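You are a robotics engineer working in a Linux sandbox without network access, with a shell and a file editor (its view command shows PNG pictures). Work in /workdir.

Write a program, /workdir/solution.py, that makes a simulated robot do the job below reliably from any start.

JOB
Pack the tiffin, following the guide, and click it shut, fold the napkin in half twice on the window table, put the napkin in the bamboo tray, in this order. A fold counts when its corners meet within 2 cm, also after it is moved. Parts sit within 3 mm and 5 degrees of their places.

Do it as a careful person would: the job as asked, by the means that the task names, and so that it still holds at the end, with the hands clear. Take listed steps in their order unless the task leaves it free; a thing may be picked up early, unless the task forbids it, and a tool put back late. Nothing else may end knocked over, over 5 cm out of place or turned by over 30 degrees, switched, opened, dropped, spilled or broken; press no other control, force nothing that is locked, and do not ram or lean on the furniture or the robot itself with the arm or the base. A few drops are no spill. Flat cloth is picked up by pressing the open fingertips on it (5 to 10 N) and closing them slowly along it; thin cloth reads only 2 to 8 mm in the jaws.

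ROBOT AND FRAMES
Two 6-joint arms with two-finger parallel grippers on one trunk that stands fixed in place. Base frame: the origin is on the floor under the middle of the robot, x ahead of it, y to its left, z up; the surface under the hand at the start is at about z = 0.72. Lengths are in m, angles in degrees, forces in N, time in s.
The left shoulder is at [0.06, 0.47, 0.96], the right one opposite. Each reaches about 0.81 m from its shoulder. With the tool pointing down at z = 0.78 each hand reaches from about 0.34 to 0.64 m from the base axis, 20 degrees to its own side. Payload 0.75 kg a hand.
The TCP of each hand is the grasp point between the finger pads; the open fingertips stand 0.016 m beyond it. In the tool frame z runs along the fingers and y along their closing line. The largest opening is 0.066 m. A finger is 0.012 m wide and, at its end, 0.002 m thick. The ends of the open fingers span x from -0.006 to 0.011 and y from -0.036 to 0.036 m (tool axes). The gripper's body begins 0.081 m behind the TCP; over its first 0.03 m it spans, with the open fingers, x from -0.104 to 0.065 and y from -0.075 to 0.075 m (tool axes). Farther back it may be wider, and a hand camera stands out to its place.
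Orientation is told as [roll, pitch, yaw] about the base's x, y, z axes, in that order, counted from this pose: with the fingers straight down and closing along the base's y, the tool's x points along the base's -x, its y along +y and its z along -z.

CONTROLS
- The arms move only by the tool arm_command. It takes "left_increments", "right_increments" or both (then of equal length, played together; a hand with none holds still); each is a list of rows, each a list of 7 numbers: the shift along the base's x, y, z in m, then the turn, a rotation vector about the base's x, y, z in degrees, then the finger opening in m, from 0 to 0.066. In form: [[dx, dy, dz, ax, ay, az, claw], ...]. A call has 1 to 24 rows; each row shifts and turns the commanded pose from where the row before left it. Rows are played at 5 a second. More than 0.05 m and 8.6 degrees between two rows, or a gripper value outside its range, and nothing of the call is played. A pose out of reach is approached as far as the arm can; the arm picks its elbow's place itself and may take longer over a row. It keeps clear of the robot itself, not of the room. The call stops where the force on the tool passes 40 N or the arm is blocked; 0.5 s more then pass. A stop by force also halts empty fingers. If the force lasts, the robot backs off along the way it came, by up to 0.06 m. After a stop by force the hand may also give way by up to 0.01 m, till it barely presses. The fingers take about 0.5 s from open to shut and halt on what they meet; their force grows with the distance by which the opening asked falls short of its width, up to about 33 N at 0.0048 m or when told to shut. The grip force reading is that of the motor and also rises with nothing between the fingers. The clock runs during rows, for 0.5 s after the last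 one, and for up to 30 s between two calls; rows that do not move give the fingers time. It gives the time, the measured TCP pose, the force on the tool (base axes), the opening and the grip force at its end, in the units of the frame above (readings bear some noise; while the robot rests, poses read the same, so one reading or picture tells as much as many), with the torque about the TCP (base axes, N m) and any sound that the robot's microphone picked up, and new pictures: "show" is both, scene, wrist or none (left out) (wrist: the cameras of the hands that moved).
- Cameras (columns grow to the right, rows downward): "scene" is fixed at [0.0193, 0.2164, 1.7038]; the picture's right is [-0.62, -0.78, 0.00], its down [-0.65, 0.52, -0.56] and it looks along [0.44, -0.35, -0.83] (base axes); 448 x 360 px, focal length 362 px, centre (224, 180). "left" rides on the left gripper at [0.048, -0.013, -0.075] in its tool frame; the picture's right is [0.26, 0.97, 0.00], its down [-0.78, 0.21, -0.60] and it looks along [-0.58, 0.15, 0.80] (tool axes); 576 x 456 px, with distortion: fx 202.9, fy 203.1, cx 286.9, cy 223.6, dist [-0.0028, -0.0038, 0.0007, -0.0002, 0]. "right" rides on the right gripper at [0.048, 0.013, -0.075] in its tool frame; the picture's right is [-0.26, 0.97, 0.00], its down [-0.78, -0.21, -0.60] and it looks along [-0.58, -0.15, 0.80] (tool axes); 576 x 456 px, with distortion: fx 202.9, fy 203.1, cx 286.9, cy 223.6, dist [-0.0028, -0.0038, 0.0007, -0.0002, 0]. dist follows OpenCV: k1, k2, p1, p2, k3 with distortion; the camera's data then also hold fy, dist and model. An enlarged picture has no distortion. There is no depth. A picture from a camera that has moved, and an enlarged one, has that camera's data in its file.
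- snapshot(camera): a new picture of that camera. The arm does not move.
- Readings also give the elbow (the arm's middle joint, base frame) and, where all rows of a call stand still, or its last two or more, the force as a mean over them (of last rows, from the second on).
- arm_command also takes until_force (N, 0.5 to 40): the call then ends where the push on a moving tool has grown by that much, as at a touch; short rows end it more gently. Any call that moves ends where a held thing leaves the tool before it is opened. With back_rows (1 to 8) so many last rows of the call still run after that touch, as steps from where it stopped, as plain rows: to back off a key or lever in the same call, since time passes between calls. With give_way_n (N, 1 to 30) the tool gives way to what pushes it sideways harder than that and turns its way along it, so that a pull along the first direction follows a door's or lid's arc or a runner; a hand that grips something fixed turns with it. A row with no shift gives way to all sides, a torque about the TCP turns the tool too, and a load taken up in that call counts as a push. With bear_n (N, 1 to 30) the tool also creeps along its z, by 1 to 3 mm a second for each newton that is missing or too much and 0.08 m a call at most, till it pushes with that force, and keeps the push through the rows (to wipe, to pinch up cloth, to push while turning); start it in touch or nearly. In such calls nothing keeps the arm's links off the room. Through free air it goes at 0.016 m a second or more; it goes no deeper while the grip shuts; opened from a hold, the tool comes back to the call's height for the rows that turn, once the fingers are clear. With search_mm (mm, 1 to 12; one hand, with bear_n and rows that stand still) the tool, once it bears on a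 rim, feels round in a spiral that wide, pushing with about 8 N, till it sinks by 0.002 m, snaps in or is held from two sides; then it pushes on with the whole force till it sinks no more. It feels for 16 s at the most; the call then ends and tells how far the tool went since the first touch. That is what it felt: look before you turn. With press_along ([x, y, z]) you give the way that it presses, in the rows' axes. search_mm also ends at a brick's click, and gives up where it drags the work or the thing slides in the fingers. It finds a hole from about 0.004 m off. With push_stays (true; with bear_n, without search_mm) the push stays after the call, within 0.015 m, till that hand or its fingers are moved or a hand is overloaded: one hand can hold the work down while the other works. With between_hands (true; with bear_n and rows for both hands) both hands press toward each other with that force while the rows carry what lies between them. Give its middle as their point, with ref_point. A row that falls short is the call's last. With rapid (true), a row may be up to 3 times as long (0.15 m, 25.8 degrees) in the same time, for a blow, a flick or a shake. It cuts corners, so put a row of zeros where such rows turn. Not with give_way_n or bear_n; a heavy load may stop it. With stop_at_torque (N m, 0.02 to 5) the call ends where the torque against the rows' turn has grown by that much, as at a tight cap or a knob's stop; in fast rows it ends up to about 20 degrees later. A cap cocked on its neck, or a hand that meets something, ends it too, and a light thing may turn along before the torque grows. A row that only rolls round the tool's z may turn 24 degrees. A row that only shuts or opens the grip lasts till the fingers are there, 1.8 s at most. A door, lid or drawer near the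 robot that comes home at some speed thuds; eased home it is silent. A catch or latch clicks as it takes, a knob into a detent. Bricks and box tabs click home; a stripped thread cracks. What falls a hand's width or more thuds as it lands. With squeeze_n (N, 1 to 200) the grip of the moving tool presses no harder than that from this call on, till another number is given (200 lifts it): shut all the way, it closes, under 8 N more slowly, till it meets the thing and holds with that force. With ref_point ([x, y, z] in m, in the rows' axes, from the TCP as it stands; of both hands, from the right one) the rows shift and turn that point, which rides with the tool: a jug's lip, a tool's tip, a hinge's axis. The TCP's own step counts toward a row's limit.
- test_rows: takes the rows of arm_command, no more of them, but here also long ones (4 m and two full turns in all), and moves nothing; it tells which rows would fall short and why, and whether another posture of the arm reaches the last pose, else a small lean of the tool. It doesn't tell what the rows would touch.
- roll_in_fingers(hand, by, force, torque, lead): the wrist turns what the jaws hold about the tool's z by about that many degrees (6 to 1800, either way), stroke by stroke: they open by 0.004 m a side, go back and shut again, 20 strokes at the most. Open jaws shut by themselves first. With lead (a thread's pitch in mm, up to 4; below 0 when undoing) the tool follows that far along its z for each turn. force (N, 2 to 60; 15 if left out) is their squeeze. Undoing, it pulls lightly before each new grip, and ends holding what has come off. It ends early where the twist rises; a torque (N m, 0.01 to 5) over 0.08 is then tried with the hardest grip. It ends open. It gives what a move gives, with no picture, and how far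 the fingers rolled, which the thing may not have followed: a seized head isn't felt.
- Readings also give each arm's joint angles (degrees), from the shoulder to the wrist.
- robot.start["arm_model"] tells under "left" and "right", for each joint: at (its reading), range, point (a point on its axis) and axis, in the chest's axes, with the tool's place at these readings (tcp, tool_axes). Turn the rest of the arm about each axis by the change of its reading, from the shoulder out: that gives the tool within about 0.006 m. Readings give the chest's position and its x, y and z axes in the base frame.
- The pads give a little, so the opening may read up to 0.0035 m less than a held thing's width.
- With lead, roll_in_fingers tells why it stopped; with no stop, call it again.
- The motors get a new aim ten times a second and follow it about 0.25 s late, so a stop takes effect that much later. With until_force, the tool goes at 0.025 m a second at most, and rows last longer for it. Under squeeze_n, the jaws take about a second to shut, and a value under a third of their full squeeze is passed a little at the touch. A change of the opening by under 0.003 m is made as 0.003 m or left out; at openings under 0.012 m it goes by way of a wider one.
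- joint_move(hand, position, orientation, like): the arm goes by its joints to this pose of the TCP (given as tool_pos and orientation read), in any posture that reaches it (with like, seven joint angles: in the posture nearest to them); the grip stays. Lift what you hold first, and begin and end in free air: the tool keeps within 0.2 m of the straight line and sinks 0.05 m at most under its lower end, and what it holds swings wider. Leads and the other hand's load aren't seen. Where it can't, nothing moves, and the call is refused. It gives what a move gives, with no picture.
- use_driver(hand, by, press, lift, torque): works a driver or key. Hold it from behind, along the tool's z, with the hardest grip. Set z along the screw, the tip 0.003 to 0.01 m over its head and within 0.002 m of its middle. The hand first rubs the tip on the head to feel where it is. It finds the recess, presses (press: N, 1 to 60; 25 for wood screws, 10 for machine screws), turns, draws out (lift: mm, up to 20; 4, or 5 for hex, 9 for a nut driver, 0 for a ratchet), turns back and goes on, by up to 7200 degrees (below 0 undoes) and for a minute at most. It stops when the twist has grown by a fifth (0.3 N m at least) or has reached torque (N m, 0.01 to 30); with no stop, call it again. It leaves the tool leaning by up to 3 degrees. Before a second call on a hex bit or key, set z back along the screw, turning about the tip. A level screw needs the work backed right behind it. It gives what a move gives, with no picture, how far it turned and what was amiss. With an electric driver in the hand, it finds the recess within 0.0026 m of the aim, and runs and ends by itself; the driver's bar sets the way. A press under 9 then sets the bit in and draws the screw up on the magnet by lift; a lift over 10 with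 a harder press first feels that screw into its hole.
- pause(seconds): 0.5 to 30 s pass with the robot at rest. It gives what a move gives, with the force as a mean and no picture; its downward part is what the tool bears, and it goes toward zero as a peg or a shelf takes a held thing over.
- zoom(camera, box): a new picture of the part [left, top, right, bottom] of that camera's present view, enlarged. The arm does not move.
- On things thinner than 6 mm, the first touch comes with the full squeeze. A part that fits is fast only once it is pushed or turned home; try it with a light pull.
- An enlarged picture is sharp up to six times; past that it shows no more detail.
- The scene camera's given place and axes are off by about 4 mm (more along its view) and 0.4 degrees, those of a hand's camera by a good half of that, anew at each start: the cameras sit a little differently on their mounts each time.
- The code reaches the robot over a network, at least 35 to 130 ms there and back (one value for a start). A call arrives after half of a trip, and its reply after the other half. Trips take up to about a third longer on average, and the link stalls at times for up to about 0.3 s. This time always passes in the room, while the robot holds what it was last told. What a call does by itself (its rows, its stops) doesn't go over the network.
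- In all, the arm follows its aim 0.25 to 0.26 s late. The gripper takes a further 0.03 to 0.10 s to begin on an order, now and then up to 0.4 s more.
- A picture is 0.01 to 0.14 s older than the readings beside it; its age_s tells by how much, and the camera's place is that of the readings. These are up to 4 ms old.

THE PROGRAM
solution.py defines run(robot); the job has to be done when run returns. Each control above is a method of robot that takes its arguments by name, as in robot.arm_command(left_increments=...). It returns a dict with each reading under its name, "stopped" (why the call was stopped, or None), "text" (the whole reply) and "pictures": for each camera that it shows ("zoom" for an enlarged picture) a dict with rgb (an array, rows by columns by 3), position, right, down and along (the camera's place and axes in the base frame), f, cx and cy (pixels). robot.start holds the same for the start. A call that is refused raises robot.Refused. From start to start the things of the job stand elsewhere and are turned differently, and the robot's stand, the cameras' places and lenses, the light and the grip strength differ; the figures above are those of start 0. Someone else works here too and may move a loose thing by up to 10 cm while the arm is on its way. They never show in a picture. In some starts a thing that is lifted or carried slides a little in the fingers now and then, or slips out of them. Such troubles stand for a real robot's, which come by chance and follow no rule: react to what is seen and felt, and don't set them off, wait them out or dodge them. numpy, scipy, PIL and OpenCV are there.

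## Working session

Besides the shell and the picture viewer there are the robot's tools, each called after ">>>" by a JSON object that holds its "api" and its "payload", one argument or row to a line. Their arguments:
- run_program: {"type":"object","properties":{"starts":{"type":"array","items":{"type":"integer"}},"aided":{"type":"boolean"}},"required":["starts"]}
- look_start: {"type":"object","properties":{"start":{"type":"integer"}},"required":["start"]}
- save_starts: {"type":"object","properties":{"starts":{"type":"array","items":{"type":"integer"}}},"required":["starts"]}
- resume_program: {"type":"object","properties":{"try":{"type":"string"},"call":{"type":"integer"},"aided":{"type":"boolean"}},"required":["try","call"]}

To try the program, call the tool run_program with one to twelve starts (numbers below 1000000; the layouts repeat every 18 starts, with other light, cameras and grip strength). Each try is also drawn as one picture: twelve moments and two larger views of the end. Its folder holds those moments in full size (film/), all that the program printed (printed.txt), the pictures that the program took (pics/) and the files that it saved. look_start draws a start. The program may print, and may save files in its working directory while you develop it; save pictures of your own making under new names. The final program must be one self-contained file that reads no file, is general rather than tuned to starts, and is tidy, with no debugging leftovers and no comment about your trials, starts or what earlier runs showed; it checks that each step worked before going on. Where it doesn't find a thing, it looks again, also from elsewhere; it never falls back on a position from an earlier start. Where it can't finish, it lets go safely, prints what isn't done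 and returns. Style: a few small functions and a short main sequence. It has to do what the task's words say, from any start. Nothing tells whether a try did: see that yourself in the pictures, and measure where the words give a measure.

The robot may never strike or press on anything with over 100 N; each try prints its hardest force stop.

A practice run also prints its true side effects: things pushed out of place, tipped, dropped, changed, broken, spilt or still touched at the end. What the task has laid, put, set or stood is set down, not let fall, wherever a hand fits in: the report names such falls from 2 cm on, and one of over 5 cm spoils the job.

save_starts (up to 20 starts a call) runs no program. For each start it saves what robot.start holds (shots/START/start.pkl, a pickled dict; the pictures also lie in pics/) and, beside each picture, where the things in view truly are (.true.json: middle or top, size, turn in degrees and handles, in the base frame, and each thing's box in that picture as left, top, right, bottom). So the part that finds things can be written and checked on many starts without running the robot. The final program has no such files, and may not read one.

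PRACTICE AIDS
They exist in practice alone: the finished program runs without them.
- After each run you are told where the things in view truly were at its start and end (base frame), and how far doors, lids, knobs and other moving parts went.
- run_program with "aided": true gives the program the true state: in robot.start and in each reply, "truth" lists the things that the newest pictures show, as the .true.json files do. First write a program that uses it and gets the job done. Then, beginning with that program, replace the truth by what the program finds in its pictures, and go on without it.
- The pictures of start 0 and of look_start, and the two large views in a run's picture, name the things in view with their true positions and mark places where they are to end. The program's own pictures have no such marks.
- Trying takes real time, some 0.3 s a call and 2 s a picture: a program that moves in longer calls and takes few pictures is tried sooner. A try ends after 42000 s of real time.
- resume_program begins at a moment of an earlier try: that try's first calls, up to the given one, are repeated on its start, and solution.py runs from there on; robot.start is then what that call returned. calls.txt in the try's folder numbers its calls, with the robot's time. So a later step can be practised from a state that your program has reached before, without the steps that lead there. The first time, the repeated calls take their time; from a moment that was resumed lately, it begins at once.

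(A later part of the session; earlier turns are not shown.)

```bash
cd /workdir && wc -l src/*.py && cat src/10_head.py src/20_arm.py
```

```text
   81 src/10_head.py
  193 src/20_arm.py
  141 src/30_view.py
  116 src/40_calib.py
  206 src/50_things.py
   30 src/55_survey.py
  365 src/60_tiffin.py
  317 src/70_napkin.py
 1449 total
"""Pack the tiffin, fold the napkin twice and lay it in the bamboo tray."""
import re
from collections import namedtuple
from itertools import product

import cv2
import numpy as np
from scipy.ndimage import map_coordinates
from scipy.optimize import least_squares
from scipy.spatial import cKDTree
from scipy.spatial.transform import Rotation

TABLE_Z, BOARD_Z, TRAY_FLOOR = 0.720, 0.729, 0.733
BOARD_HALF = np.array([0.165, 0.300])
OPEN = 0.066
TIP = np.array([0.004, 0.0, 0.016])            # the fingertips' middle, in tool axes
UP = np.array([0.0, 0.0, 1.0])
DOWN_POSE = np.diag([-1.0, 1.0, -1.0])


class Trouble(Exception):
    """A step that cannot be finished."""


class Mishap(Trouble):
    """Something went wrong, and the step may be tried again."""


# ---------------------------------------------------------------- geometry

def turn(vector):
    return Rotation.from_rotvec(vector).as_matrix()


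def turn_between(a, b):
    """The rotation vector, in base axes, that takes orientation a to b."""
    return Rotation.from_matrix(b @ a.T).as_rotvec()


def heading(angle):
    return np.array([np.cos(angle), np.sin(angle), 0.0])


def bearing(vector):
    return np.arctan2(vector[1], vector[0])


def wrap(angle, period=2 * np.pi):
    return (angle + period / 2) % period - period / 2


def unit(v):
    return v / np.linalg.norm(v, axis=-1, keepdims=True)


def limited(vector, most):
    return vector * most / max(most, np.linalg.norm(vector))


def at(point, z):
    return np.array([point[0], point[1], z])


def gap(a, b):
    """The distance between two points on the plan."""
    return float(np.hypot(a[0] - b[0], a[1] - b[1]))


def leaning(lean, toward):
    """The turn that swings a hand's fingertips by an angle toward a bearing."""
    return turn(lean * np.cross(heading(toward), UP))


def hand_pose(yaw, lean=0.0, toward=0.0):
    """Fingers down, turned by yaw, and then leant."""
    return leaning(lean, toward) @ turn(yaw * UP) @ DOWN_POSE


def tip_pose(tip, rot):
    """The pose of the TCP that puts the fingertips at tip."""
    return tip - rot @ TIP, rot

# ---------------------------------------------------------------- arms

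class Arm:
    """One arm. Poses are true ones: the readings corrected by the calibrated joint offsets."""
    JOINTS = [0, 1, 3, 4, 5, 6]
    FRICTION = np.radians([0.27, 0.60, 0.42, 0.12, 0.18, 0.22])   # command lead that starts a joint

    def __init__(self, robot, side):
        self.robot, self.side = robot, side
        model, chest = robot.start["arm_model"][side], np.array(robot.start["chest position"])
        self.zero = np.radians(model["at"])[self.JOINTS]
        self.limits = np.radians(model["range"])[self.JOINTS]
        self.points = np.array(model["point"])[self.JOINTS] + chest
        self.axes = unit(np.array(model["axis"])[self.JOINTS])
        self.tcp = np.array(model["tcp"]) + chest
        self.tool = Rotation.from_matrix(np.transpose(model["tool_axes"])).as_matrix()
        self.shoulder = self.points[1]
        self.offsets, self.mount, self.lead = np.zeros(6), np.zeros(6), np.zeros(6)
        self.opening = OPEN
        self.read(robot.start)

    def forward(self, q):
        """Tool position, orientation and Jacobian at joint angles q."""
        rot, shift, axes, points = np.eye(3), np.zeros(3), [], []
        for axis, point, step in zip(self.axes, self.points, turn(self.axes * (q - self.zero)[:, None])):
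            axes.append(rot @ axis)
            points.append(rot @ point + shift)
            shift, rot = rot @ (point - step @ point) + shift, rot @ step
        pos = rot @ self.tcp + shift
        return pos, rot @ self.tool, np.hstack([np.cross(axes, pos - points), axes]).T

    def inverse(self, pos, rot, q):
        for _ in range(30):
            p, r, jac = self.forward(q)
            error = np.r_[pos - p, turn_between(r, rot)]
            if np.abs(error).max() < 2e-5:
                return q
            step = np.linalg.solve(jac.T @ jac + 1e-5 * np.eye(6), jac.T @ error)
            q = q + step / max(1.0, np.abs(step).max() / 0.4)
        return None

    def read(self, reply):
        self.reply = reply
        rot = Rotation.from_euler("xyz", reply[f"{self.side}_orientation"], degrees=True).as_matrix()
        q = np.radians(reply[f"{self.side}_joint angles"])[self.JOINTS]
        pos, model_rot, jac = self.forward(q)
        error = np.r_[reply[f"{self.side}_tool_pos"] - pos, turn_between(model_rot, rot @ DOWN_POSE)]
        weight = np.array([1, 1, 1, 0.1, 0.1, 0.1])
        self.q = q + np.linalg.lstsq(np.vstack([jac * weight[:, None], 0.1 * np.eye(6)]),
                                     np.r_[error * weight, np.zeros(6)], rcond=None)[0]
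        self.width, self.squeeze = reply[f"{self.side}_width"], reply[f"{self.side}_grip_force"]
        self.force = np.array(reply[f"{self.side}_ft_force"])

    @property
    def pos(self):
        return self.forward(self.q + self.offsets)[0]

    @property
    def rot(self):
        return self.forward(self.q + self.offsets)[1]

    @property
    def tip(self):
        """The middle between the fingertips."""
        return self.pos + self.rot @ TIP

    def trace(self, poses, q=None):
        """Joint readings along a list of poses, or None if the arm cannot follow them."""
        path = [(self.q if q is None else q) + self.offsets]
        for pos, rot in poses:
            path.append(self.inverse(pos, rot, path[-1]))
            if path[-1] is None or (np.abs(path[-1] - self.offsets - self.limits.T) < 0.005).any():
                return None
        return np.array(path[1:]) - self.offsets

    def line(self, pos, rot, step=0.03):
        """Poses on the straight way from here to a pose; the wrist rolls the way that its range allows."""
        p, r = self.pos, self.rot
        goal = self.posture(pos, rot)
        roll = 0.0 if goal is None else (goal - self.q - self.offsets)[5] * (self.axes[5] @ self.tool[:, 2])
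        spin = turn_between(r @ turn(roll * UP), rot)
        angle = np.linalg.norm(spin + roll * r[:, 2]) if abs(roll) < 0.3 else np.linalg.norm(spin) + abs(roll)
        count = int(max(np.linalg.norm(pos - p) / step, angle / np.radians(7))) + 1
        return [(p + (pos - p) * k, turn(spin * k) @ r @ turn(roll * k * UP)) for k in np.arange(1, count + 1) / count]

    def posture(self, pos, rot, margin=0.03):
        """The joint angles, elbow up and wrist bent, that reach a pose with this much to spare; or None."""
        q = np.array([0.0, 0.3, 1.5, 0.0, 1.2, 0.0])
        q[0] = self.axes[0, 2] * bearing(pos - 0.2 * rot[:, 2] - self.shoulder)
        _, near, jac = self.forward(q)
        q[5] = turn_between(near, rot) @ jac[3:, 5]
        q = self.inverse(pos, rot, q)
        if q is None:
            return None
        q[5] = wrap(q[5])
        inside = (np.abs(q - self.offsets - self.limits.mean(1)) < np.ptp(self.limits, axis=1) / 2 - margin).all()
        return q if inside and q[4] > 0.15 else None

    def reaching(self, tip, rot, toward=None):
        """The pose with the fingertips at tip, leant from rot toward a bearing no more than the reach asks."""
        toward = bearing(tip - self.shoulder) if toward is None else toward
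        for lean in np.arange(0, 1.0, 0.04):
            pose = tip_pose(tip, leaning(lean, toward) @ rot)
            q = self.posture(*pose, margin=0.1)
            if q is not None and q[2] > 0.7:
                return pose
        return tip_pose(tip, rot)

    def rows(self, path):
        """Increments along a joint path, each joint led by its friction; and the last aim."""
        last, rows = self.q, []
        pos, rot, _ = self.forward(last + self.lead)
        for q in path:
            self.lead = np.clip(self.lead + 8 * (q - last), -self.FRICTION, self.FRICTION)
            p, r, _ = self.forward(q + self.lead)
            shift, spin = limited(p - pos, 0.049), limited(turn_between(rot, r), 0.148)
            rows.append([*shift, *np.degrees(spin), self.opening])
            last, pos, rot = q, pos + shift, turn(spin) @ rot
        return rows, last + self.lead

    def follow(self, poses, **options):
        return follow({self: poses}, **options)

    def move(self, pos, rot=None, step=0.03, within=None, **options):
        """Go straight to a pose; with `within`, correct until the TCP is that near."""
        rot = self.rot if rot is None else rot
        self.follow(self.line(pos, rot, step), **options)
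        for _ in range(6 if within else 0):
            if np.linalg.norm(self.pos - pos) < within:
                break
            self.follow(self.line(pos, rot, step))
        return self.reply

    def grip(self, opening, rows=1, **options):
        """Take the fingers to an opening in so many rows."""
        start, self.opening = min(self.width, OPEN), opening
        return play({self: [[0] * 6 + [w] for w in np.linspace(start, opening, rows + 1)[1:]]}, **options)


def play(rows, **options):
    """Play the rows of one arm, or of both at once; "short" tells after which row an arm fell short."""
    arms = list(rows)
    for first in range(0, len(rows[arms[0]]), 24):
        increments = {f"{arm.side}_increments": rows[arm][first:first + 24] for arm in arms}
        reply = arms[0].robot.arm_command(**increments, **options)
        short = re.search(r"out of reach.*?row (\d+)", reply["text"])
        reply["short"] = short and first + int(short[1])
        if reply["stopped"] or short:
            break
    for arm in arms:
        arm.read(reply)
    return reply


def follow(poses, **options):
    """Take one arm, or both in step, through closely spaced poses."""
    plans = {}
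    for arm, way in poses.items():
        path = arm.trace(way)
        if path is None:
            raise Mishap(f"the {arm.side} arm cannot reach {np.round(way[-1][0], 3)}")
        plans[arm] = arm.rows(path)
    reply = play({arm: rows for arm, (rows, _) in plans.items()}, **options)
    for arm, (_, aim) in plans.items():
        arm.lead = np.clip(aim - arm.q, -1.3 * arm.FRICTION, 1.3 * arm.FRICTION) * (not reply["stopped"] and not reply["short"])
    if reply["stopped"]:
        raise Mishap(reply["stopped"])
    if reply["short"] and len(poses) > 1 and any(np.linalg.norm(arm.pos - way[reply["short"] - 1][0]) > 0.015 for arm, way in poses.items()):
        raise Mishap("the hands cannot keep in step")
    if reply["short"] and reply["short"] < len(way):
        return follow({arm: way[reply["short"]:] for arm, way in poses.items()}, **options)
    return reply


def sweep(ways, step=0.02):
    """Take one arm, or both in step, through poses that may lie far apart."""
    last, poses = [(arm.pos, arm.rot) for arm in ways], {arm: [] for arm in ways}
    for goals in zip(*ways.values()):
        legs = [(pos, rot, goal[0] - pos, turn_between(rot, goal[1])) for (pos, rot), goal in zip(last, goals)]
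        count = 1 + int(max(max(np.linalg.norm(shift) / step, np.linalg.norm(spin) / 0.11) for *_, shift, spin in legs))
        for arm, (pos, rot, shift, spin) in zip(ways, legs):
            poses[arm] += [(pos + shift * k, turn(spin * k) @ rot) for k in np.arange(1, count + 1) / count]
        last = goals
    return follow(poses)


def settle(goals, within=0.002):
    """Bring one hand, or both, to rest at poses."""
    for _ in range(5):
        sweep({arm: [goal] for arm, goal in goals.items()})
        if all(np.linalg.norm(arm.pos - pos) < within for arm, (pos, _) in goals.items()):
            break
```

```bash
cd /workdir && cat src/70_napkin.py
```

```text
# ---------------------------------------------------------------- the napkin

NAPKIN, CHECKS = 0.26, 0.028                   # its side, and the period of its pattern
PRESS = dict(bear_n=9, press_along=[0, 0, -1])
FIRST_END, FIRST_WAY = np.array([0.372, -0.005, TABLE_Z]), np.radians(-160)      # where each crease is laid, and from which way
SECOND_END, SECOND_WAY = np.array([0.395, 0.105, TABLE_Z]), np.radians(121)
START_OF_WAY = np.array([0.38, 0.0, TABLE_Z])
BRUSH = ((-0.185, 0.145, 1), (-0.18, 0.13, 1), (-0.1, 0.105, 1), (-0.06, 0.085, 1), (-0.02, 0.055, 0.8), (0, 0.014, 0.6))  # way, height, lean
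TURN_YAW = -np.pi
KEEL = (0.046, 0.03, 0.018)
RIN, SPAN, NECK, LEAN1, LEAN2 = 0.05, 0.056, 0.02, 0.25, 0.2
Box = namedtuple("Box", "middle sides angle axes")


class Cloth:
    """Where some views show the napkin, on a plan round a point."""

    def __init__(self, views, centre, half=0.16, z=TABLE_Z + 0.002):
        self.plan = Plan(centre[:2], half, 0.001)
        votes = sum(self.vote(view, z) for view in views)
        mask = cv2.morphologyEx(np.uint8(votes > 0), cv2.MORPH_OPEN, disc(2))
        _, patches, sizes, _ = cv2.connectedComponentsWithStats(cv2.morphologyEx(mask, cv2.MORPH_CLOSE, disc(4)))
        self.mask = (patches > 0) & (sizes[patches, cv2.CC_STAT_AREA] > 1000)
        self.points = self.plan.xy[self.mask]
        rim = self.mask & (cv2.dilate(np.uint8((votes < 0) & ~self.mask), disc(1)) > 0)
        slope = np.stack(np.gradient(cv2.GaussianBlur(np.float32(self.mask), (0, 0), 3)), -1)
        self.rim, self.outward = self.plan.xy[rim], -unit(slope[rim] + 1e-9)

    def vote(self, view, z):
        """Above 0 for cloth (red checks, and what is not as yellow as wood beside them), below 0 for none."""
        rgb, seen = self.plan.lay(view, view.rgb, z)
        red, green, blue = np.moveaxis(rgb, 2, 0)
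        total = rgb.sum(2) + 20
        seen = (seen > 0.5) & (total > 0.3 * np.percentile(total, 95))
        yellow = (green - blue) / total
        checks = cv2.erode(np.uint8(seen & ((red - 2 * green + blue) / total > 0.1)), disc(2))
        if checks.sum() < 50:
            return -1.0 * seen
        near = cv2.dilate(checks, disc(26)) > 0
        pale = np.median(yellow[seen & (cv2.morphologyEx(checks, cv2.MORPH_CLOSE, disc(14)) > 0)])
        wood = np.float32(seen & (yellow > pale + 0.025))
        around = cv2.blur(yellow * wood, (61, 61)) / (cv2.blur(wood, (61, 61)) + 1e-6)
        cloth = near & (yellow < pale + np.maximum(0.025, 0.5 * (around - pale)))
        return seen * np.where(cloth | (checks > 0), 1.0, -0.9)

    def recentre(self, box):
        """A box's middle, moved so that its sides lie on the edges in sight."""
        middle = box.middle
        for axis, half in zip(box.axes, box.sides / 2):
            facing, along = self.outward @ axis[:2], (self.rim - middle[:2]) @ axis[:2]
            shifts = [np.median(along[sign * facing > 0.9]) - sign * half for sign in (1, -1) if (sign * facing > 0.9).sum() > 25]
            middle = middle + axis * np.mean(shifts or [0])
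        return middle

    def box(self, near):
        """The rectangle that fits it, with its first axis near a bearing."""
        angle = near + wrap(np.angle(((self.outward @ [1, 1j]) ** 4).sum()) / 4 - near, np.pi / 2)
        axes = turn(angle * UP).T[:2]
        along = self.points @ axes[:, :2].T
        low, high = np.percentile(along, [5, 95], axis=0)
        return Box(at((low + high) / 2 @ axes, TABLE_Z), (high - low) / 0.9, angle, axes)


def stripes(view, point, across, span):
    """How far a point lies past the beginning of a red stripe, judged from the checks within a span of it."""
    a, b = np.meshgrid(np.arange(-span, span, 0.001), np.arange(-0.03, 0.03, 0.001))
    pixels = view.project(at(point, TABLE_Z + 0.001) + a[..., None] * across + b[..., None] * np.cross(UP, across))
    seen = sample(view.free, pixels) > 0.5
    rgb, phases = sample(view.rgb, pixels)[seen], 2 * np.pi / CHECKS * np.c_[a[seen], b[seen]]
    waves = np.linalg.lstsq(np.c_[np.sin(phases), np.cos(phases), np.ones(len(rgb))], rgb @ [1, -2, 1] / (rgb.sum(1) + 20), rcond=None)[0]
    return np.arctan2(waves[2], waves[0]) * CHECKS / (2 * np.pi)


def survey(arm, guess, near=0.0):
    """The napkin's box from two views of one hand; and the first view."""
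    arm.opening = OPEN
    for _ in range(3):
        views, side = [], np.sign(arm.shoulder[1])
        for yaw in (0.0, -side * np.pi / 2):
            spot = arm.shoulder + limited(at(guess - 0.03 * heading(yaw) - arm.shoulder, 0), 0.56)
            arm.move(*arm.reaching(at(spot, TABLE_Z + 0.22), hand_pose(yaw)))
            views.append(look(arm))
        box = Cloth(views, guess, 0.33).box(near)
        DEBUG("survey", box)
        if gap(box.middle, guess) < 0.08:
            break
        guess = box.middle
    return box, views[0]


def hover(poses, box, red=None):
    """Bring the hands over their poses, and correct these by the edges and the stripes seen from there."""
    for arm, (pos, rot) in poses.items():
        arm.move(*arm.reaching(pos + rot @ TIP + 0.18 * UP, rot))
    settle({arm: arm.reaching(pos + rot @ TIP + 0.09 * UP, rot) for arm, (pos, rot) in poses.items()}, 0.01)
    better = {}
    for arm, (pos, rot) in poses.items():
        view = look(arm)
        shift = Cloth([view], arm.tip, 0.19).recentre(box) - box.middle
        DEBUG("hover", {arm: shift})
        if np.linalg.norm(shift) > 0.025:
            raise Mishap("the napkin has moved")
        if red is not None:
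            shift = shift - red * stripes(view, pos + shift + rot @ TIP, red, 0.042)
        better[arm] = pos + shift, rot
    return better


def lift_off(arms, height):
    """Take the push off pressing hands and raise them straight up."""
    goals = {arm: arm.pos + height * UP for arm in arms}
    play({arm: [[*0.004 * unit(at(arm.pos - arm.shoulder, 0)) + 0.012 * UP, 0, 0, 0, arm.opening]] for arm in arms})
    for _ in range(16):
        if low := [arm for arm in arms if arm.pos[2] < goals[arm][2] - 0.0015]:
            play({arm: [[*at(0.5 * (goals[arm] - arm.pos), max(0.003, height / 2)), 0, 0, 0, arm.opening]] for arm in low})


def levelling(arm):
    """The row that turns a hand about its fingertips till both stand equally high."""
    line = arm.rot[:, 1]
    spin = np.cross(line, at(line, 0))
    return [*np.cross(arm.rot @ TIP, spin), *np.degrees(spin), arm.opening]


def press_on(poses, push=PRESS):
    """Set the open fingertips on the cloth at these poses, both pressing alike."""
    creep = {arm: 0.004 * unit(at(pos - arm.shoulder, 0)) for arm, (pos, _) in poses.items()}
    for height in (0.03, 0.014):
        settle({arm: (pos - creep[arm] + height * UP, rot) for arm, (pos, rot) in poses.items()}, height / 8)
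    DEBUG("above", poses)
    play({arm: [[*-creep[arm] / 9, 0, 0, 0, arm.opening]] * 9 for arm in poses}, **push)
    play({arm: [levelling(arm)] + [[0] * 6 + [arm.opening]] * 2 for arm in poses}, **push)


def press_astride(poses, red):
    """Press the fingertips on, evenly on both sides of a middle line where a red stripe begins."""
    for tolerance in (0.0025, 0.003, 0.004, CHECKS):
        press_on(poses)
        misses = {arm: stripes(look(arm), arm.tip, red, 0.042) for arm in poses}
        DEBUG("pressed", misses)
        poses = {arm: (pos - 0.7 * misses[arm] * red, rot) for arm, (pos, rot) in poses.items() if abs(misses[arm]) > tolerance}
        if not poses:
            return
        lift_off(poses, 0.016)


def stroke(openings):
    """Move each hand's pressed fingertips through its openings."""
    play({arm: [[0] * 6 + [width] for width in widths] for arm, widths in openings.items()}, **PRESS)
    for arm, widths in openings.items():
        arm.opening = widths[-1]


def pinch_layer(arms, thickness=0.004):
    """With the fingertips pressed on, pinch up a single layer."""
    stroke({arm: [*np.arange(arm.opening - 0.004, 0.0105, -0.004), 0, 0, 0] for arm in arms})
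    for _ in range(3):
        if halted := [arm for arm in arms if arm.width > thickness]:
            DEBUG("shut", arms, [])
            stroke({arm: (0.026, 0.026, 0, 0, 0) for arm in halted})
    DEBUG("shut", arms, [])
    if min(arm.width for arm in arms) < 0.0005:
        raise Mishap("the napkin is not in the fingers")


def off_hump(arm, red, taken):
    """How far the fingertips stand from the middle of a hump that takes up about so much cloth; and how much it does."""
    view, half = look(arm), 0.046 + taken / 2
    a, b = (wrap(stripes(view, arm.tip + side * 0.046 * red, red, 0.021) - side * half, CHECKS) for side in (-1, 1))
    return (a + b) / 2, taken + b - a


def pinch_doubled(poses, red):
    """Pinch both layers of the doubled napkin's middle line: raise a low hump, span that anew, and gather it into a tall loop."""
    press_astride(poses, red)
    DEBUG("see", "press")
    floor, astray = {arm: arm.pos[2] for arm in poses}, list(poses)
    stroke({arm: [0.062, 0.058, 0.054, 0.05, 0.05] for arm in poses})
    DEBUG("see", "g")
    for _ in range(4):
        lift_off(astray, 0.008)
        for arm in astray:
            arm.grip(SPAN)
        settle({arm: (at(arm.pos - off_hump(arm, red, 0.014)[0] * red, floor[arm] + 0.005), poses[arm][1]) for arm in astray}, 0.0015)
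        play({arm: [[0] * 6 + [SPAN]] * 5 + [levelling(arm)] + [[0] * 6 + [SPAN]] * 2 for arm in astray}, **PRESS)
        misses = {arm: off_hump(arm, red, 0.014) for arm in astray}
        DEBUG("span", misses)
        if not (astray := [arm for arm in astray if abs(misses[arm][0]) > 0.003]):
            break
    DEBUG("see", "pre")
    stroke({arm: np.arange(SPAN - 0.004, NECK - 0.001, -0.004) for arm in poses})
    DEBUG("see", "g")
    stroke({arm: [0, 0, 0] for arm in poses})
    DEBUG("see", "shut")
    DEBUG("shut", poses, [])
    DEBUG("span", {arm: off_hump(arm, red, 0.078) for arm in poses})


def carry(holds, ahead, places, step=0.02):
    """Take what the hands hold through places: each a point for its middle, a turn and a backward lean. Give the last poses.

    holds gives each hand's fingertips and orientation for the middle at the origin and no turn. The hands
    lean, also for their reach, about the held crease, which lies across the bearing `ahead`.
    """
    ways = {arm: [] for arm in holds}
    for point, spin, lean in places:
        for arm, (tip, rot) in holds.items():
            tip, toward = point + turn(spin * UP) @ tip, ahead + spin
            rot = leaning(-lean, toward) @ turn(spin * UP) @ rot
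            ways[arm].append(arm.reaching(tip, rot, toward + np.pi * (heading(toward) @ (tip - arm.shoulder) < 0) if len(holds) > 1 else None))
    sweep(ways, step)
    return {arm: way[-1] for arm, way in ways.items()}


def drape(poses, ahead, end, toward, lean, loop=0.0):
    """Lift pinched cloth till it hangs, turn its side `ahead` toward a bearing, brush it along and lay it flat up to `end`."""
    start, spin = at(np.mean([arm.tip for arm in poses], 0), TABLE_Z), wrap(toward - ahead)
    holds = {arm: (at(arm.tip - start + 0.002 * unit(at(arm.tip - start, 0)), 0), rot) for arm, (_, rot) in poses.items()}
    (begin, *_), *slope = [(end + way * (1 - 4 * loop) * heading(toward) + max(height - loop, 0.014) * UP, spin, lean * share) for way, height, share in BRUSH]
    settle(carry(holds, ahead, [(start + 0.03 * UP, 0, 0)]), 0.003)
    DEBUG("lifted", holds)
    carry(holds, ahead, [(at(start + (begin - start) * k, begin[2]), spin * k, lean * k) for k in (0, 0.25, 0.5, 0.75, 1, 1, 1)])
    DEBUG("hang", toward)
    settle(carry(holds, ahead, slope, 0.012), 0.004)
    DEBUG("down", toward)
    let_go(poses, toward)
    DEBUG("left", toward)


def let_go(arms, toward):
    """Open the fingers a little, and tip the ridge over forward on the way up."""
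    for arm in arms:
        arm.opening = 0.02
    play({arm: [[0] * 6 + [w] for w in (0.012, 0.02)] for arm in arms})
    sweep({arm: [arm.reaching(arm.tip + way * heading(toward) + rise * away(arm.rot), arm.rot) for way, rise in ((0.02, 0.02), (0.025, 0.08))]
           for arm in arms}, 0.01)


def slide_napkin(arm, pose, shift, spin=0.0):
    """Press the open fingertips on the napkin, and draw and turn it on the table."""
    arm.opening, (pos, rot), light = OPEN, pose, dict(PRESS, bear_n=4)
    arm.move(pos + 0.07 * UP, rot)
    press_on({arm: pose}, light if spin else PRESS)
    DEBUG("see", "on")
    for _ in range(4):
        rest, twist = at(pos + shift - arm.pos, 0), spin - turn_between(rot, arm.rot)[2]
        count = int(max(np.linalg.norm(rest) / 0.008, abs(twist) / 0.07))
        if count > 1:
            play({arm: [[*rest / count, 0, 0, np.degrees(twist) / count, OPEN]] * count}, **light)
    lift_off([arm], 0.016)
    arm.move(arm.pos + 0.06 * UP)


def line_ends(left, right, box):
    """The hands' poses at both ends of the middle line that runs across the table; None if these are out of easy reach."""
    poses = {}
    for arm, yaw in ((left, box.angle - np.pi / 2), (right, box.angle + np.pi / 2)):
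        poses[arm] = pos, rot = arm.reaching(box.middle - heading(yaw) * (box.sides[1] / 2 - 0.03), hand_pose(yaw, 0.21, yaw), yaw)
        if pos[0] < 0.29 or rot[2, 2] > -0.85 or any(arm.posture(pos + rise * UP, rot, 0.08) is None for rise in (0, 0.1)):
            return None
    return poses


def first_fold(left, right, box, red):
    """Pinch both ends of the middle line, let the halves hang together, and draw them toward the robot."""
    poses, left.opening, right.opening = line_ends(left, right, box), 0.04, 0.04
    press_astride(hover(poses, box, red * box.axes[0]), red * box.axes[0])
    pinch_layer(poses)
    drape(poses, box.angle + np.pi, FIRST_END, FIRST_WAY, LEAN1)


def second_fold(left, right, box, red):
    """Pinch the doubled napkin's middle line at its open edge and at its crease, and lay the hanging halves down together."""
    (inward, across), back = box.axes, box.angle + np.pi
    left.opening, right.opening, red = OPEN, OPEN, red * across
    poses = hover({right: tip_pose(box.middle + RIN * inward, hand_pose(box.angle, 0.3, back)),
                   left: tip_pose(box.middle - 0.045 * inward, hand_pose(back, 0.27, box.angle))}, box, red)
    pinch_doubled(poses, red)
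    DEBUG("trials", poses, box)
    drape(poses, box.angle - np.pi / 2, SECOND_END, SECOND_WAY, LEAN2, 0.02)


def turn_napkin(arm, box):
    """Turn the folded napkin on the table till its last crease faces the tray."""
    spin = wrap(np.pi - box.angle)
    slide_napkin(arm, arm.reaching(box.middle, hand_pose(box.angle + TURN_YAW)), START_OF_WAY - box.middle, spin)
    DEBUG("left", -np.pi / 2)


def put_napkin(arm, box, tray):
    """Pinch the folded napkin at its last crease and draw it over the rim into the tray."""
    arm.opening, ahead = KEEL[0], box.angle + np.pi / 2
    pose = arm.reaching(box.middle + (box.sides[1] / 2 - KEEL[2]) * box.axes[1], hand_pose(ahead), ahead + np.pi)
    press_on(hover({arm: pose}, box))
    DEBUG("see", "press")
    if KEEL[1]:
        stroke({arm: np.arange(arm.opening - 0.004, KEEL[1] - 0.001, -0.004)})
        lift_off([arm], 0.004)
        arm.grip(0.0, 2)
    else:
        pinch_layer([arm], 0.02)
    DEBUG("see", "keel")
    DEBUG("shut", [arm], [])
    inward = wrap(tray.yaw, np.pi / 2) - np.pi / 2
    entry = tray.pos - 0.125 * heading(inward)
    way = [(at(arm.tip + 0.01 * heading(ahead), TABLE_Z + 0.02), 0, 0)]
    way += [(at(tray.pos + along * heading(inward), z), wrap(inward - ahead), 0)
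            for along, z in ((-0.115, 0.765), (-0.075, 0.767), (0.02, 0.758), (0.048, 0.742))]
    settle(carry({arm: (np.zeros(3), pose[1])}, ahead + np.pi, way, 0.01), 0.003)
    DEBUG("down", inward)
    play({arm: [[0] * 6 + [width] for width in (*[0] * 4, *np.linspace(0.01, KEEL[0], 6))]}, **dict(PRESS, bear_n=5))
    arm.opening = KEEL[0]
    lift_off([arm], 0.016)
    arm.move(arm.pos + 0.1 * UP)
    DEBUG("left", inward)
```

```bash
cd /workdir && cat t_common.py t_naph.py t16.py t22.py build.sh
```

```text
import pickle, os
np.set_printoptions(suppress=True,precision=3,linewidth=200)
NAME={'laddoo sweet':'laddoo','roti roll':'roti','red tiffin tin':'red tin','green tiffin tin':'green tin','yellow rice tin':'yellow tin','tiffin lid':'lid','bamboo tray':'tray'}
D=np.radians
class Dev:
    def __init__(s,robot,state=None):
        s.robot=robot; s.T=[]; s.log=[]; s.last=''
        if hasattr(robot,'arm_command'):
            inner=robot.arm_command
            def logged(**o):
                r=inner(**o); odd=[l for l in r['text'].split('\n') if l.strip() and not l.startswith(('left_','right_','chest','t:','heard: snap','left joints allow','right joints allow','stops so far'))]
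                if odd and odd[0][:25]!=s.last: print('  !! t=%.1f'%r['t'],[l[:110] for l in odd])
                s.last=odd[0][:25] if odd else s.last
                return r
            robot.arm_command=logged
        if state:
            st=pickle.load(open(state,'rb')); now=robot.start; robot.start=dict(now,arm_model=st['model']); s.T=st['T']; s.board=st['board']
        s.R,s.L=Arm(robot,'right'),Arm(robot,'left'); s.note(robot.start)
        if state: s.R.offsets,s.R.mount=st['R']; s.L.offsets,s.L.mount=st['L']; s.R.opening=st.get('opening',OPEN)
    def note(s,r):
        new=r.get('truth',[]); s.T=[o for o in s.T if o['name'] not in [n['name'] for n in new]]+new
    def look(s,arm=None,tag=''):
        arm=arm or s.R; r=s.robot.snapshot(camera=arm.side); s.note(r); s.log.append(dict(tag=tag,side=arm.side,q=arm.q.copy(),width=arm.width,pic=r['pictures'][arm.side],truth=r.get('truth'))); return View(r['pictures'][arm.side],arm)
    def scene(s,P=None,half=0.1):
        if P is None: r=s.robot.snapshot(camera='scene')
        else:
            s.sv=v=View(s.robot.snapshot(camera='scene')['pictures']['scene']) if not hasattr(s,'sv') else s.sv; u=v.project(np.array(P)); h=half*v.f/np.linalg.norm(v.pos-P)
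            r=s.robot.zoom(camera='scene',box=[max(0,u[0]-h*1.25),max(0,u[1]-h),min(448,u[0]+h*1.25),min(360,u[1]+h)])
        s.note(r); return r
    def true(s,name): return [o for o in s.T if name in (NAME.get(o['name']),o['name']) and o['name']!='tray']
    def show(s,name): print('   truth',name,[(o['centre'],o.get('yaw'),o.get('tilt')) for o in s.true(name)])
    def thing(s,o):
        tb=s.true('blue board')[0]; k=NAME[o['name']]
        p=on_board(s.board,(at(o['centre'],0)-at(tb['centre'],0))@turn(D(tb['yaw']+90)*UP)); p[2]=o['foot_top_z'][0]+SHAPES[k].height
        return Thing(k,p,D(o['yaw']+90))
    def calib(s):
        R=s.R; b=find_board(View(s.robot.start['pictures']['scene'])); V=[]
        for dx,dy,z,yaw,lean,w in [(0.02,0.17,0.98,0,-15,.066),(0.02,-0.12,0.98,0,-15,.04),(-0.03,-0.12,0.92,-70,0,.066),(-0.03,-0.02,0.92,-100,0,.04),(-0.05,0.05,0.92,80,0,.066),(0.02,0.2,0.9,20,0,.04)]:
            R.opening=w; R.move(at(b[:2]+[dx,dy],z),hand_pose(D(yaw),D(lean),D(yaw))); V.append(s.look(tag='survey'))
        s.board,n,e=calibrate(V,b); s.V=V; print('calib',n,round(e,2))
    def st(s,tag='',arm=None):
        A=arm or s.R; r=A.reply; print(tag,'pos',(A.pos*1e3).round(1),'tilt',np.degrees(A.rot[:2,2]).round(1),'F',A.force,'w',A.width,'gf',r[A.side+'_grip_force'],r['stopped'],[l for l in r['text'].split('\n') if not l.startswith(('left','right','chest','t:'))])
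    def save(s):
        pickle.dump(dict(model=s.robot.start['arm_model'],T=s.T,board=s.board if hasattr(s,'board') else None,R=(s.R.offsets,s.R.mount),L=(s.L.offsets,s.L.mount),log=s.log,opening=s.R.opening),open('state.pkl','wb'))
def corners(d):
    return np.array(d.true('napkin')[0]['own_corners'])
def nap(d,tag=''):
    if not d.true('napkin'): return
    o=d.true('napkin')[0]; print('   nap',tag,(np.array(o['own_corners'])*1e3).round().astype(int).tolist(),o['top_z'],o['lies_open'])
def calibL(d):
    L,R=d.L,d.R; V=list(d.V)
    for x,y,z,yaw in [(0.36,0.0,0.9,-90),(0.36,0.04,0.92,40)]:
        R.move(*R.reaching(np.array([x,y,z]),hand_pose(D(yaw)))); V.append(d.look(R,tag='right'))
    R.move(np.array([.3,-.42,.95]),hand_pose(0))
    for x,y,z,yaw,lean,w in [(0.36,0.02,0.96,-90,0,.066),(0.45,0.06,0.9,-120,0,.04),(0.33,-0.06,0.92,-50,15,.066),(0.33,0.08,0.95,0,0,.04),(0.38,0.12,0.86,70,0,.066)]:
        L.opening=w; L.move(np.array([x,y,z]),hand_pose(D(yaw),D(lean),D(yaw))); V.append(d.look(L,tag='left'))
    d.board,n,e=calibrate(V,d.board); print('calibL',n,round(e,2))
def mine(d,p):
    tb=d.true('blue board')[0]; p=np.array(p,float)
    return on_board(d.board,(p-at(tb['centre'],0))@turn(D(tb['yaw']+90)*UP))

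def P(x,y,z): return np.array([x,y,z],float)
X,Y=P(1,0,0),P(0,1,0)
def shot(d,tag,pic=True):
    if pic: d.scene(P(.38,-.05,.75),.25)
    nap(d,tag); print('     L',(d.L.tip*1e3).round(),d.L.width,'R',(d.R.tip*1e3).round(),d.R.width,d.L.reply['stopped'] or d.R.reply['stopped'] or '')
def hook(d):
    def look(arm):
        v=d.look(arm); nap(d); return v
    globals()['look']=look
DRY=bool(os.environ.get('DRY'))
def napkin_hooks(d):
    L,R=d.L,d.R; d.n=0; d.ims=[]; m=lambda v:str((np.array(v)*1e3).round().astype(int).tolist()).replace(' ',''); d.stage=1; p=lambda *a:print(*a,end=' ')
    def pic(tag,q=P(.39,-.05,.76),h=.2):
        add(d.scene(q,h)['pictures']['zoom']['rgb'])
    def add(im):
        d.ims.append(cv2.resize(im[...,::-1].clip(0,255).astype(np.uint8),(280,224))); n=(len(d.ims)+4)//5
        cv2.imwrite('m.png',np.vstack([np.hstack((d.ims+[d.ims[0]*0]*5)[5*i:5*i+5]) for i in range(n)]))
    def dbg(tag,*a):
        if DRY and os.environ.get('V') and tag in('shut','hang','down','edge'): print(tag,*['%s %s q%s z%s'%(A.side[0],m(A.tip),np.degrees(A.q).round().astype(int),A.rot[:,2].round(2)) for A in (L,R)])
        if tag=='trials':
            poses,box=a; keep=let_go; s=at(np.mean([A.tip for A in poses],0),TABLE_Z)
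            for side,end,way,lean in globals().get('TRIALS',[]):
                globals()['let_go']=lambda *k:None; drape(poses,box.angle+side*np.pi/2,P(*end,TABLE_Z),box.angle+side*np.pi/2,lean,.02); d.stage=2
            globals()['let_go']=keep; return
        if DRY or tag in('above',): return
        if tag=='survey': return p('box',m(a[0].middle[:2]),m(a[0].sides),round(np.degrees(a[0].angle)))
        if tag=='slid': return p('rest',m(a[0][:2]))
        if tag=='hover': return np.linalg.norm(list(a[0].values()))>.008 and p('hov',m([v[:2] for v in a[0].values()]))
        if tag=='edge': return p('edge',m(a[2].axes@a[0]),m(a[2].axes@a[1]))
        if tag=='see':
            R_=R if d.stage==4 or R.tip[2]<.745 else L; v=d.look(R_,a[0]); a[0] in('ruck','rise','press','pre','back','g') or add(v.rgb[90:290,170:420]); c=corners(d); y=unit(at(R_.rot[:,1],0))
            if a[0]=='press': d.c0=c
            if a[0] in('press','ruck','rise','on'): return
            return p(a[0],m(np.abs((d.c0-R_.tip)@y)-np.abs((c-R_.tip)@y)))
        if tag=='span': return p('<'+' '.join('%s%+.0f,%.0f'%(A.side[0],v[0]*1e3,v[1]*1e3) for A,v in a[0].items())+'>')
        if tag=='closed': return p('up%.0f'%(a[0]*1e3))
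        if tag=='pressed': return p(''.join('%s%+.0f'%(A.side[0],v*1e3) for A,v in a[0].items()))
        if tag=='shut': return p('w',*['%.1f'%(A.width*1e3) for A in a[0]])
        if tag=='lifted':
            return p('w',*['%.1f'%(A.width*1e3) for A in a[0]])
        tag=='left' and (d.look(R if d.stage==4 else L),pic(tag,at(corners(d).mean(0),.74)+(d.stage==1)*.065*heading(a[0]),.12 if d.stage>1 else .18))
        tag=='left' or d.look(L); c=corners(d); B=np.array([heading(a[0]),heading(a[0]+np.pi/2),UP]); k=[2] if tag=='hang' else [0,1]
        if tag=='down': return
        if d.stage==1: p(tag,m([(B@(c[1]-c[2]))[k],(B@(c[0]-c[3]))[k]]))
        else: p(tag,m(((c-c.mean(0))@B.T*[-1,1,1])[[2,1,0,3]].T[[0,1,2] if tag=='hang' else [0,1]]))
        if tag=='left': print('MAX%d %d'%(d.stage,round(1e3*max(np.linalg.norm(u-q) for u in c for q in c if d.stage>1 or np.linalg.norm(u-q)<.1))),'t=%.0f'%max(R.reply['t'],L.reply['t'])); d.stage+=1
    globals().update(DEBUG=dbg,nap=lambda *a:None); d.pic=pic
    if DRY:
        y=float(os.environ.get('YAW',0)); bx=lambda p,s,a:Box(p,np.array(s),a,turn(a*UP).T[:2]); d.boxes=[bx(P(*eval(os.environ.get('AT','.4,.07')),.72),(.26,.26),y),bx(FIRST_END-.058*heading(FIRST_WAY),(.13,.26),FIRST_WAY+y/3),bx(P(.423,.058,.72),(.13,.13),SECOND_WAY-np.pi/2),bx(START_OF_WAY,(.13,.13),np.pi)]
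        class Fake:
            def __init__(s,*a): pass
            def box(s,n): return d.boxes[0]
            def recentre(s,b): d.boxes=[k for k in d.boxes if k is not b]; return b.middle
        inner=turn_napkin; globals().update(turn_napkin=lambda *a:(inner(*a),d.boxes.pop(0)),Cloth=Fake,stripes=lambda *a:0)
def park(A): A.move(*A.reaching(P(.33,np.sign(A.shoulder[1])*.3,.95),hand_pose(np.sign(A.shoulder[1])*.5)))
def napkin_steps(d,steps):
    L,R=d.L,d.R; edge=d.board[0]-.22; napkin_hooks(d); d.stage=steps[0]; tray=d.thing(d.true('bamboo tray')[0]); reds=(1,-1)
    if 1 in steps:
        box,view=survey(L,P(edge+.2,.1,TABLE_Z)); print('ph',[round(1e3*stripes(view,box.middle,a,.1)) for a in box.axes],end=' ')
        for _ in range(3):
            if line_ends(L,R,box): break
            mid=P(max(.39,edge+.16),.08,TABLE_Z); sh=mid-box.middle; slide_napkin(L,L.reaching(box.middle+.07*unit(sh),hand_pose(wrap(bearing(sh),np.pi))),sh); box,_=survey(L,mid)
        first_fold(L,R,box,reds[0]); park(L)
    if 2 in steps:
        box,_=survey(R,FIRST_END-.06*heading(FIRST_WAY),FIRST_WAY); second_fold(L,R,box,-reds[1]); park(R)
    if 3 in steps:
        box,_=survey(L,SECOND_END-.06*heading(SECOND_WAY),SECOND_WAY-np.pi/2); turn_napkin(L,box); park(L)
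        box,_=survey(R,START_OF_WAY,np.pi); put_napkin(R,box,d.thing(d.true('bamboo tray')[0]))
        if not DRY: print('in tray',((corners(d).mean(0)-d.true('bamboo tray')[0]['centre'])*1e3).round())
VAR=eval(open('/workdir/var.txt').read())
def run(robot):
    k=int(open('/workdir/k.txt').read() or 0); DRY or open('/workdir/k.txt','w').write(str(k+1)); V=VAR[int(os.environ.get('K',k))%len(VAR)]; print(V,end=' '); globals().update(V)
    d=Dev(robot); L,R=d.L,d.R; hook(d)
    try:
        L.move(P(.3,.3,.95)); d.calib(); b=d.board.copy(); calibL(d); napkin_steps(d,V.get('steps',(1,2,3)))
    except Trouble as e:
        print("TROUBLE",e)
        if DRY: print(np.degrees(R.q),R.pos,np.degrees(L.q),L.pos); raise
    finally: d.save()
def run(robot):
    d=Dev(robot); tif_hooks(d,True)
    try:
        d.L.move(P(.3,.3,.95)); B=stock(d); pack_tiffin(B); d.R.move(P(.3,-.45,.98),hand_pose(0))
        if not DRY: d.scene(P(.52,-.46,.8),.12); print('END',report(d))
    except Trouble as e: print('TROUBLE',e)
    finally: d.save()
#!/bin/bash
# usage: build.sh [tail]   (default: src/90_main.py)
cd /workdir; cat src/[1-8]*.py > lib.py; cat lib.py ${1:-src/90_main.py} > solution.py; python3 -m py_compile solution.py
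```

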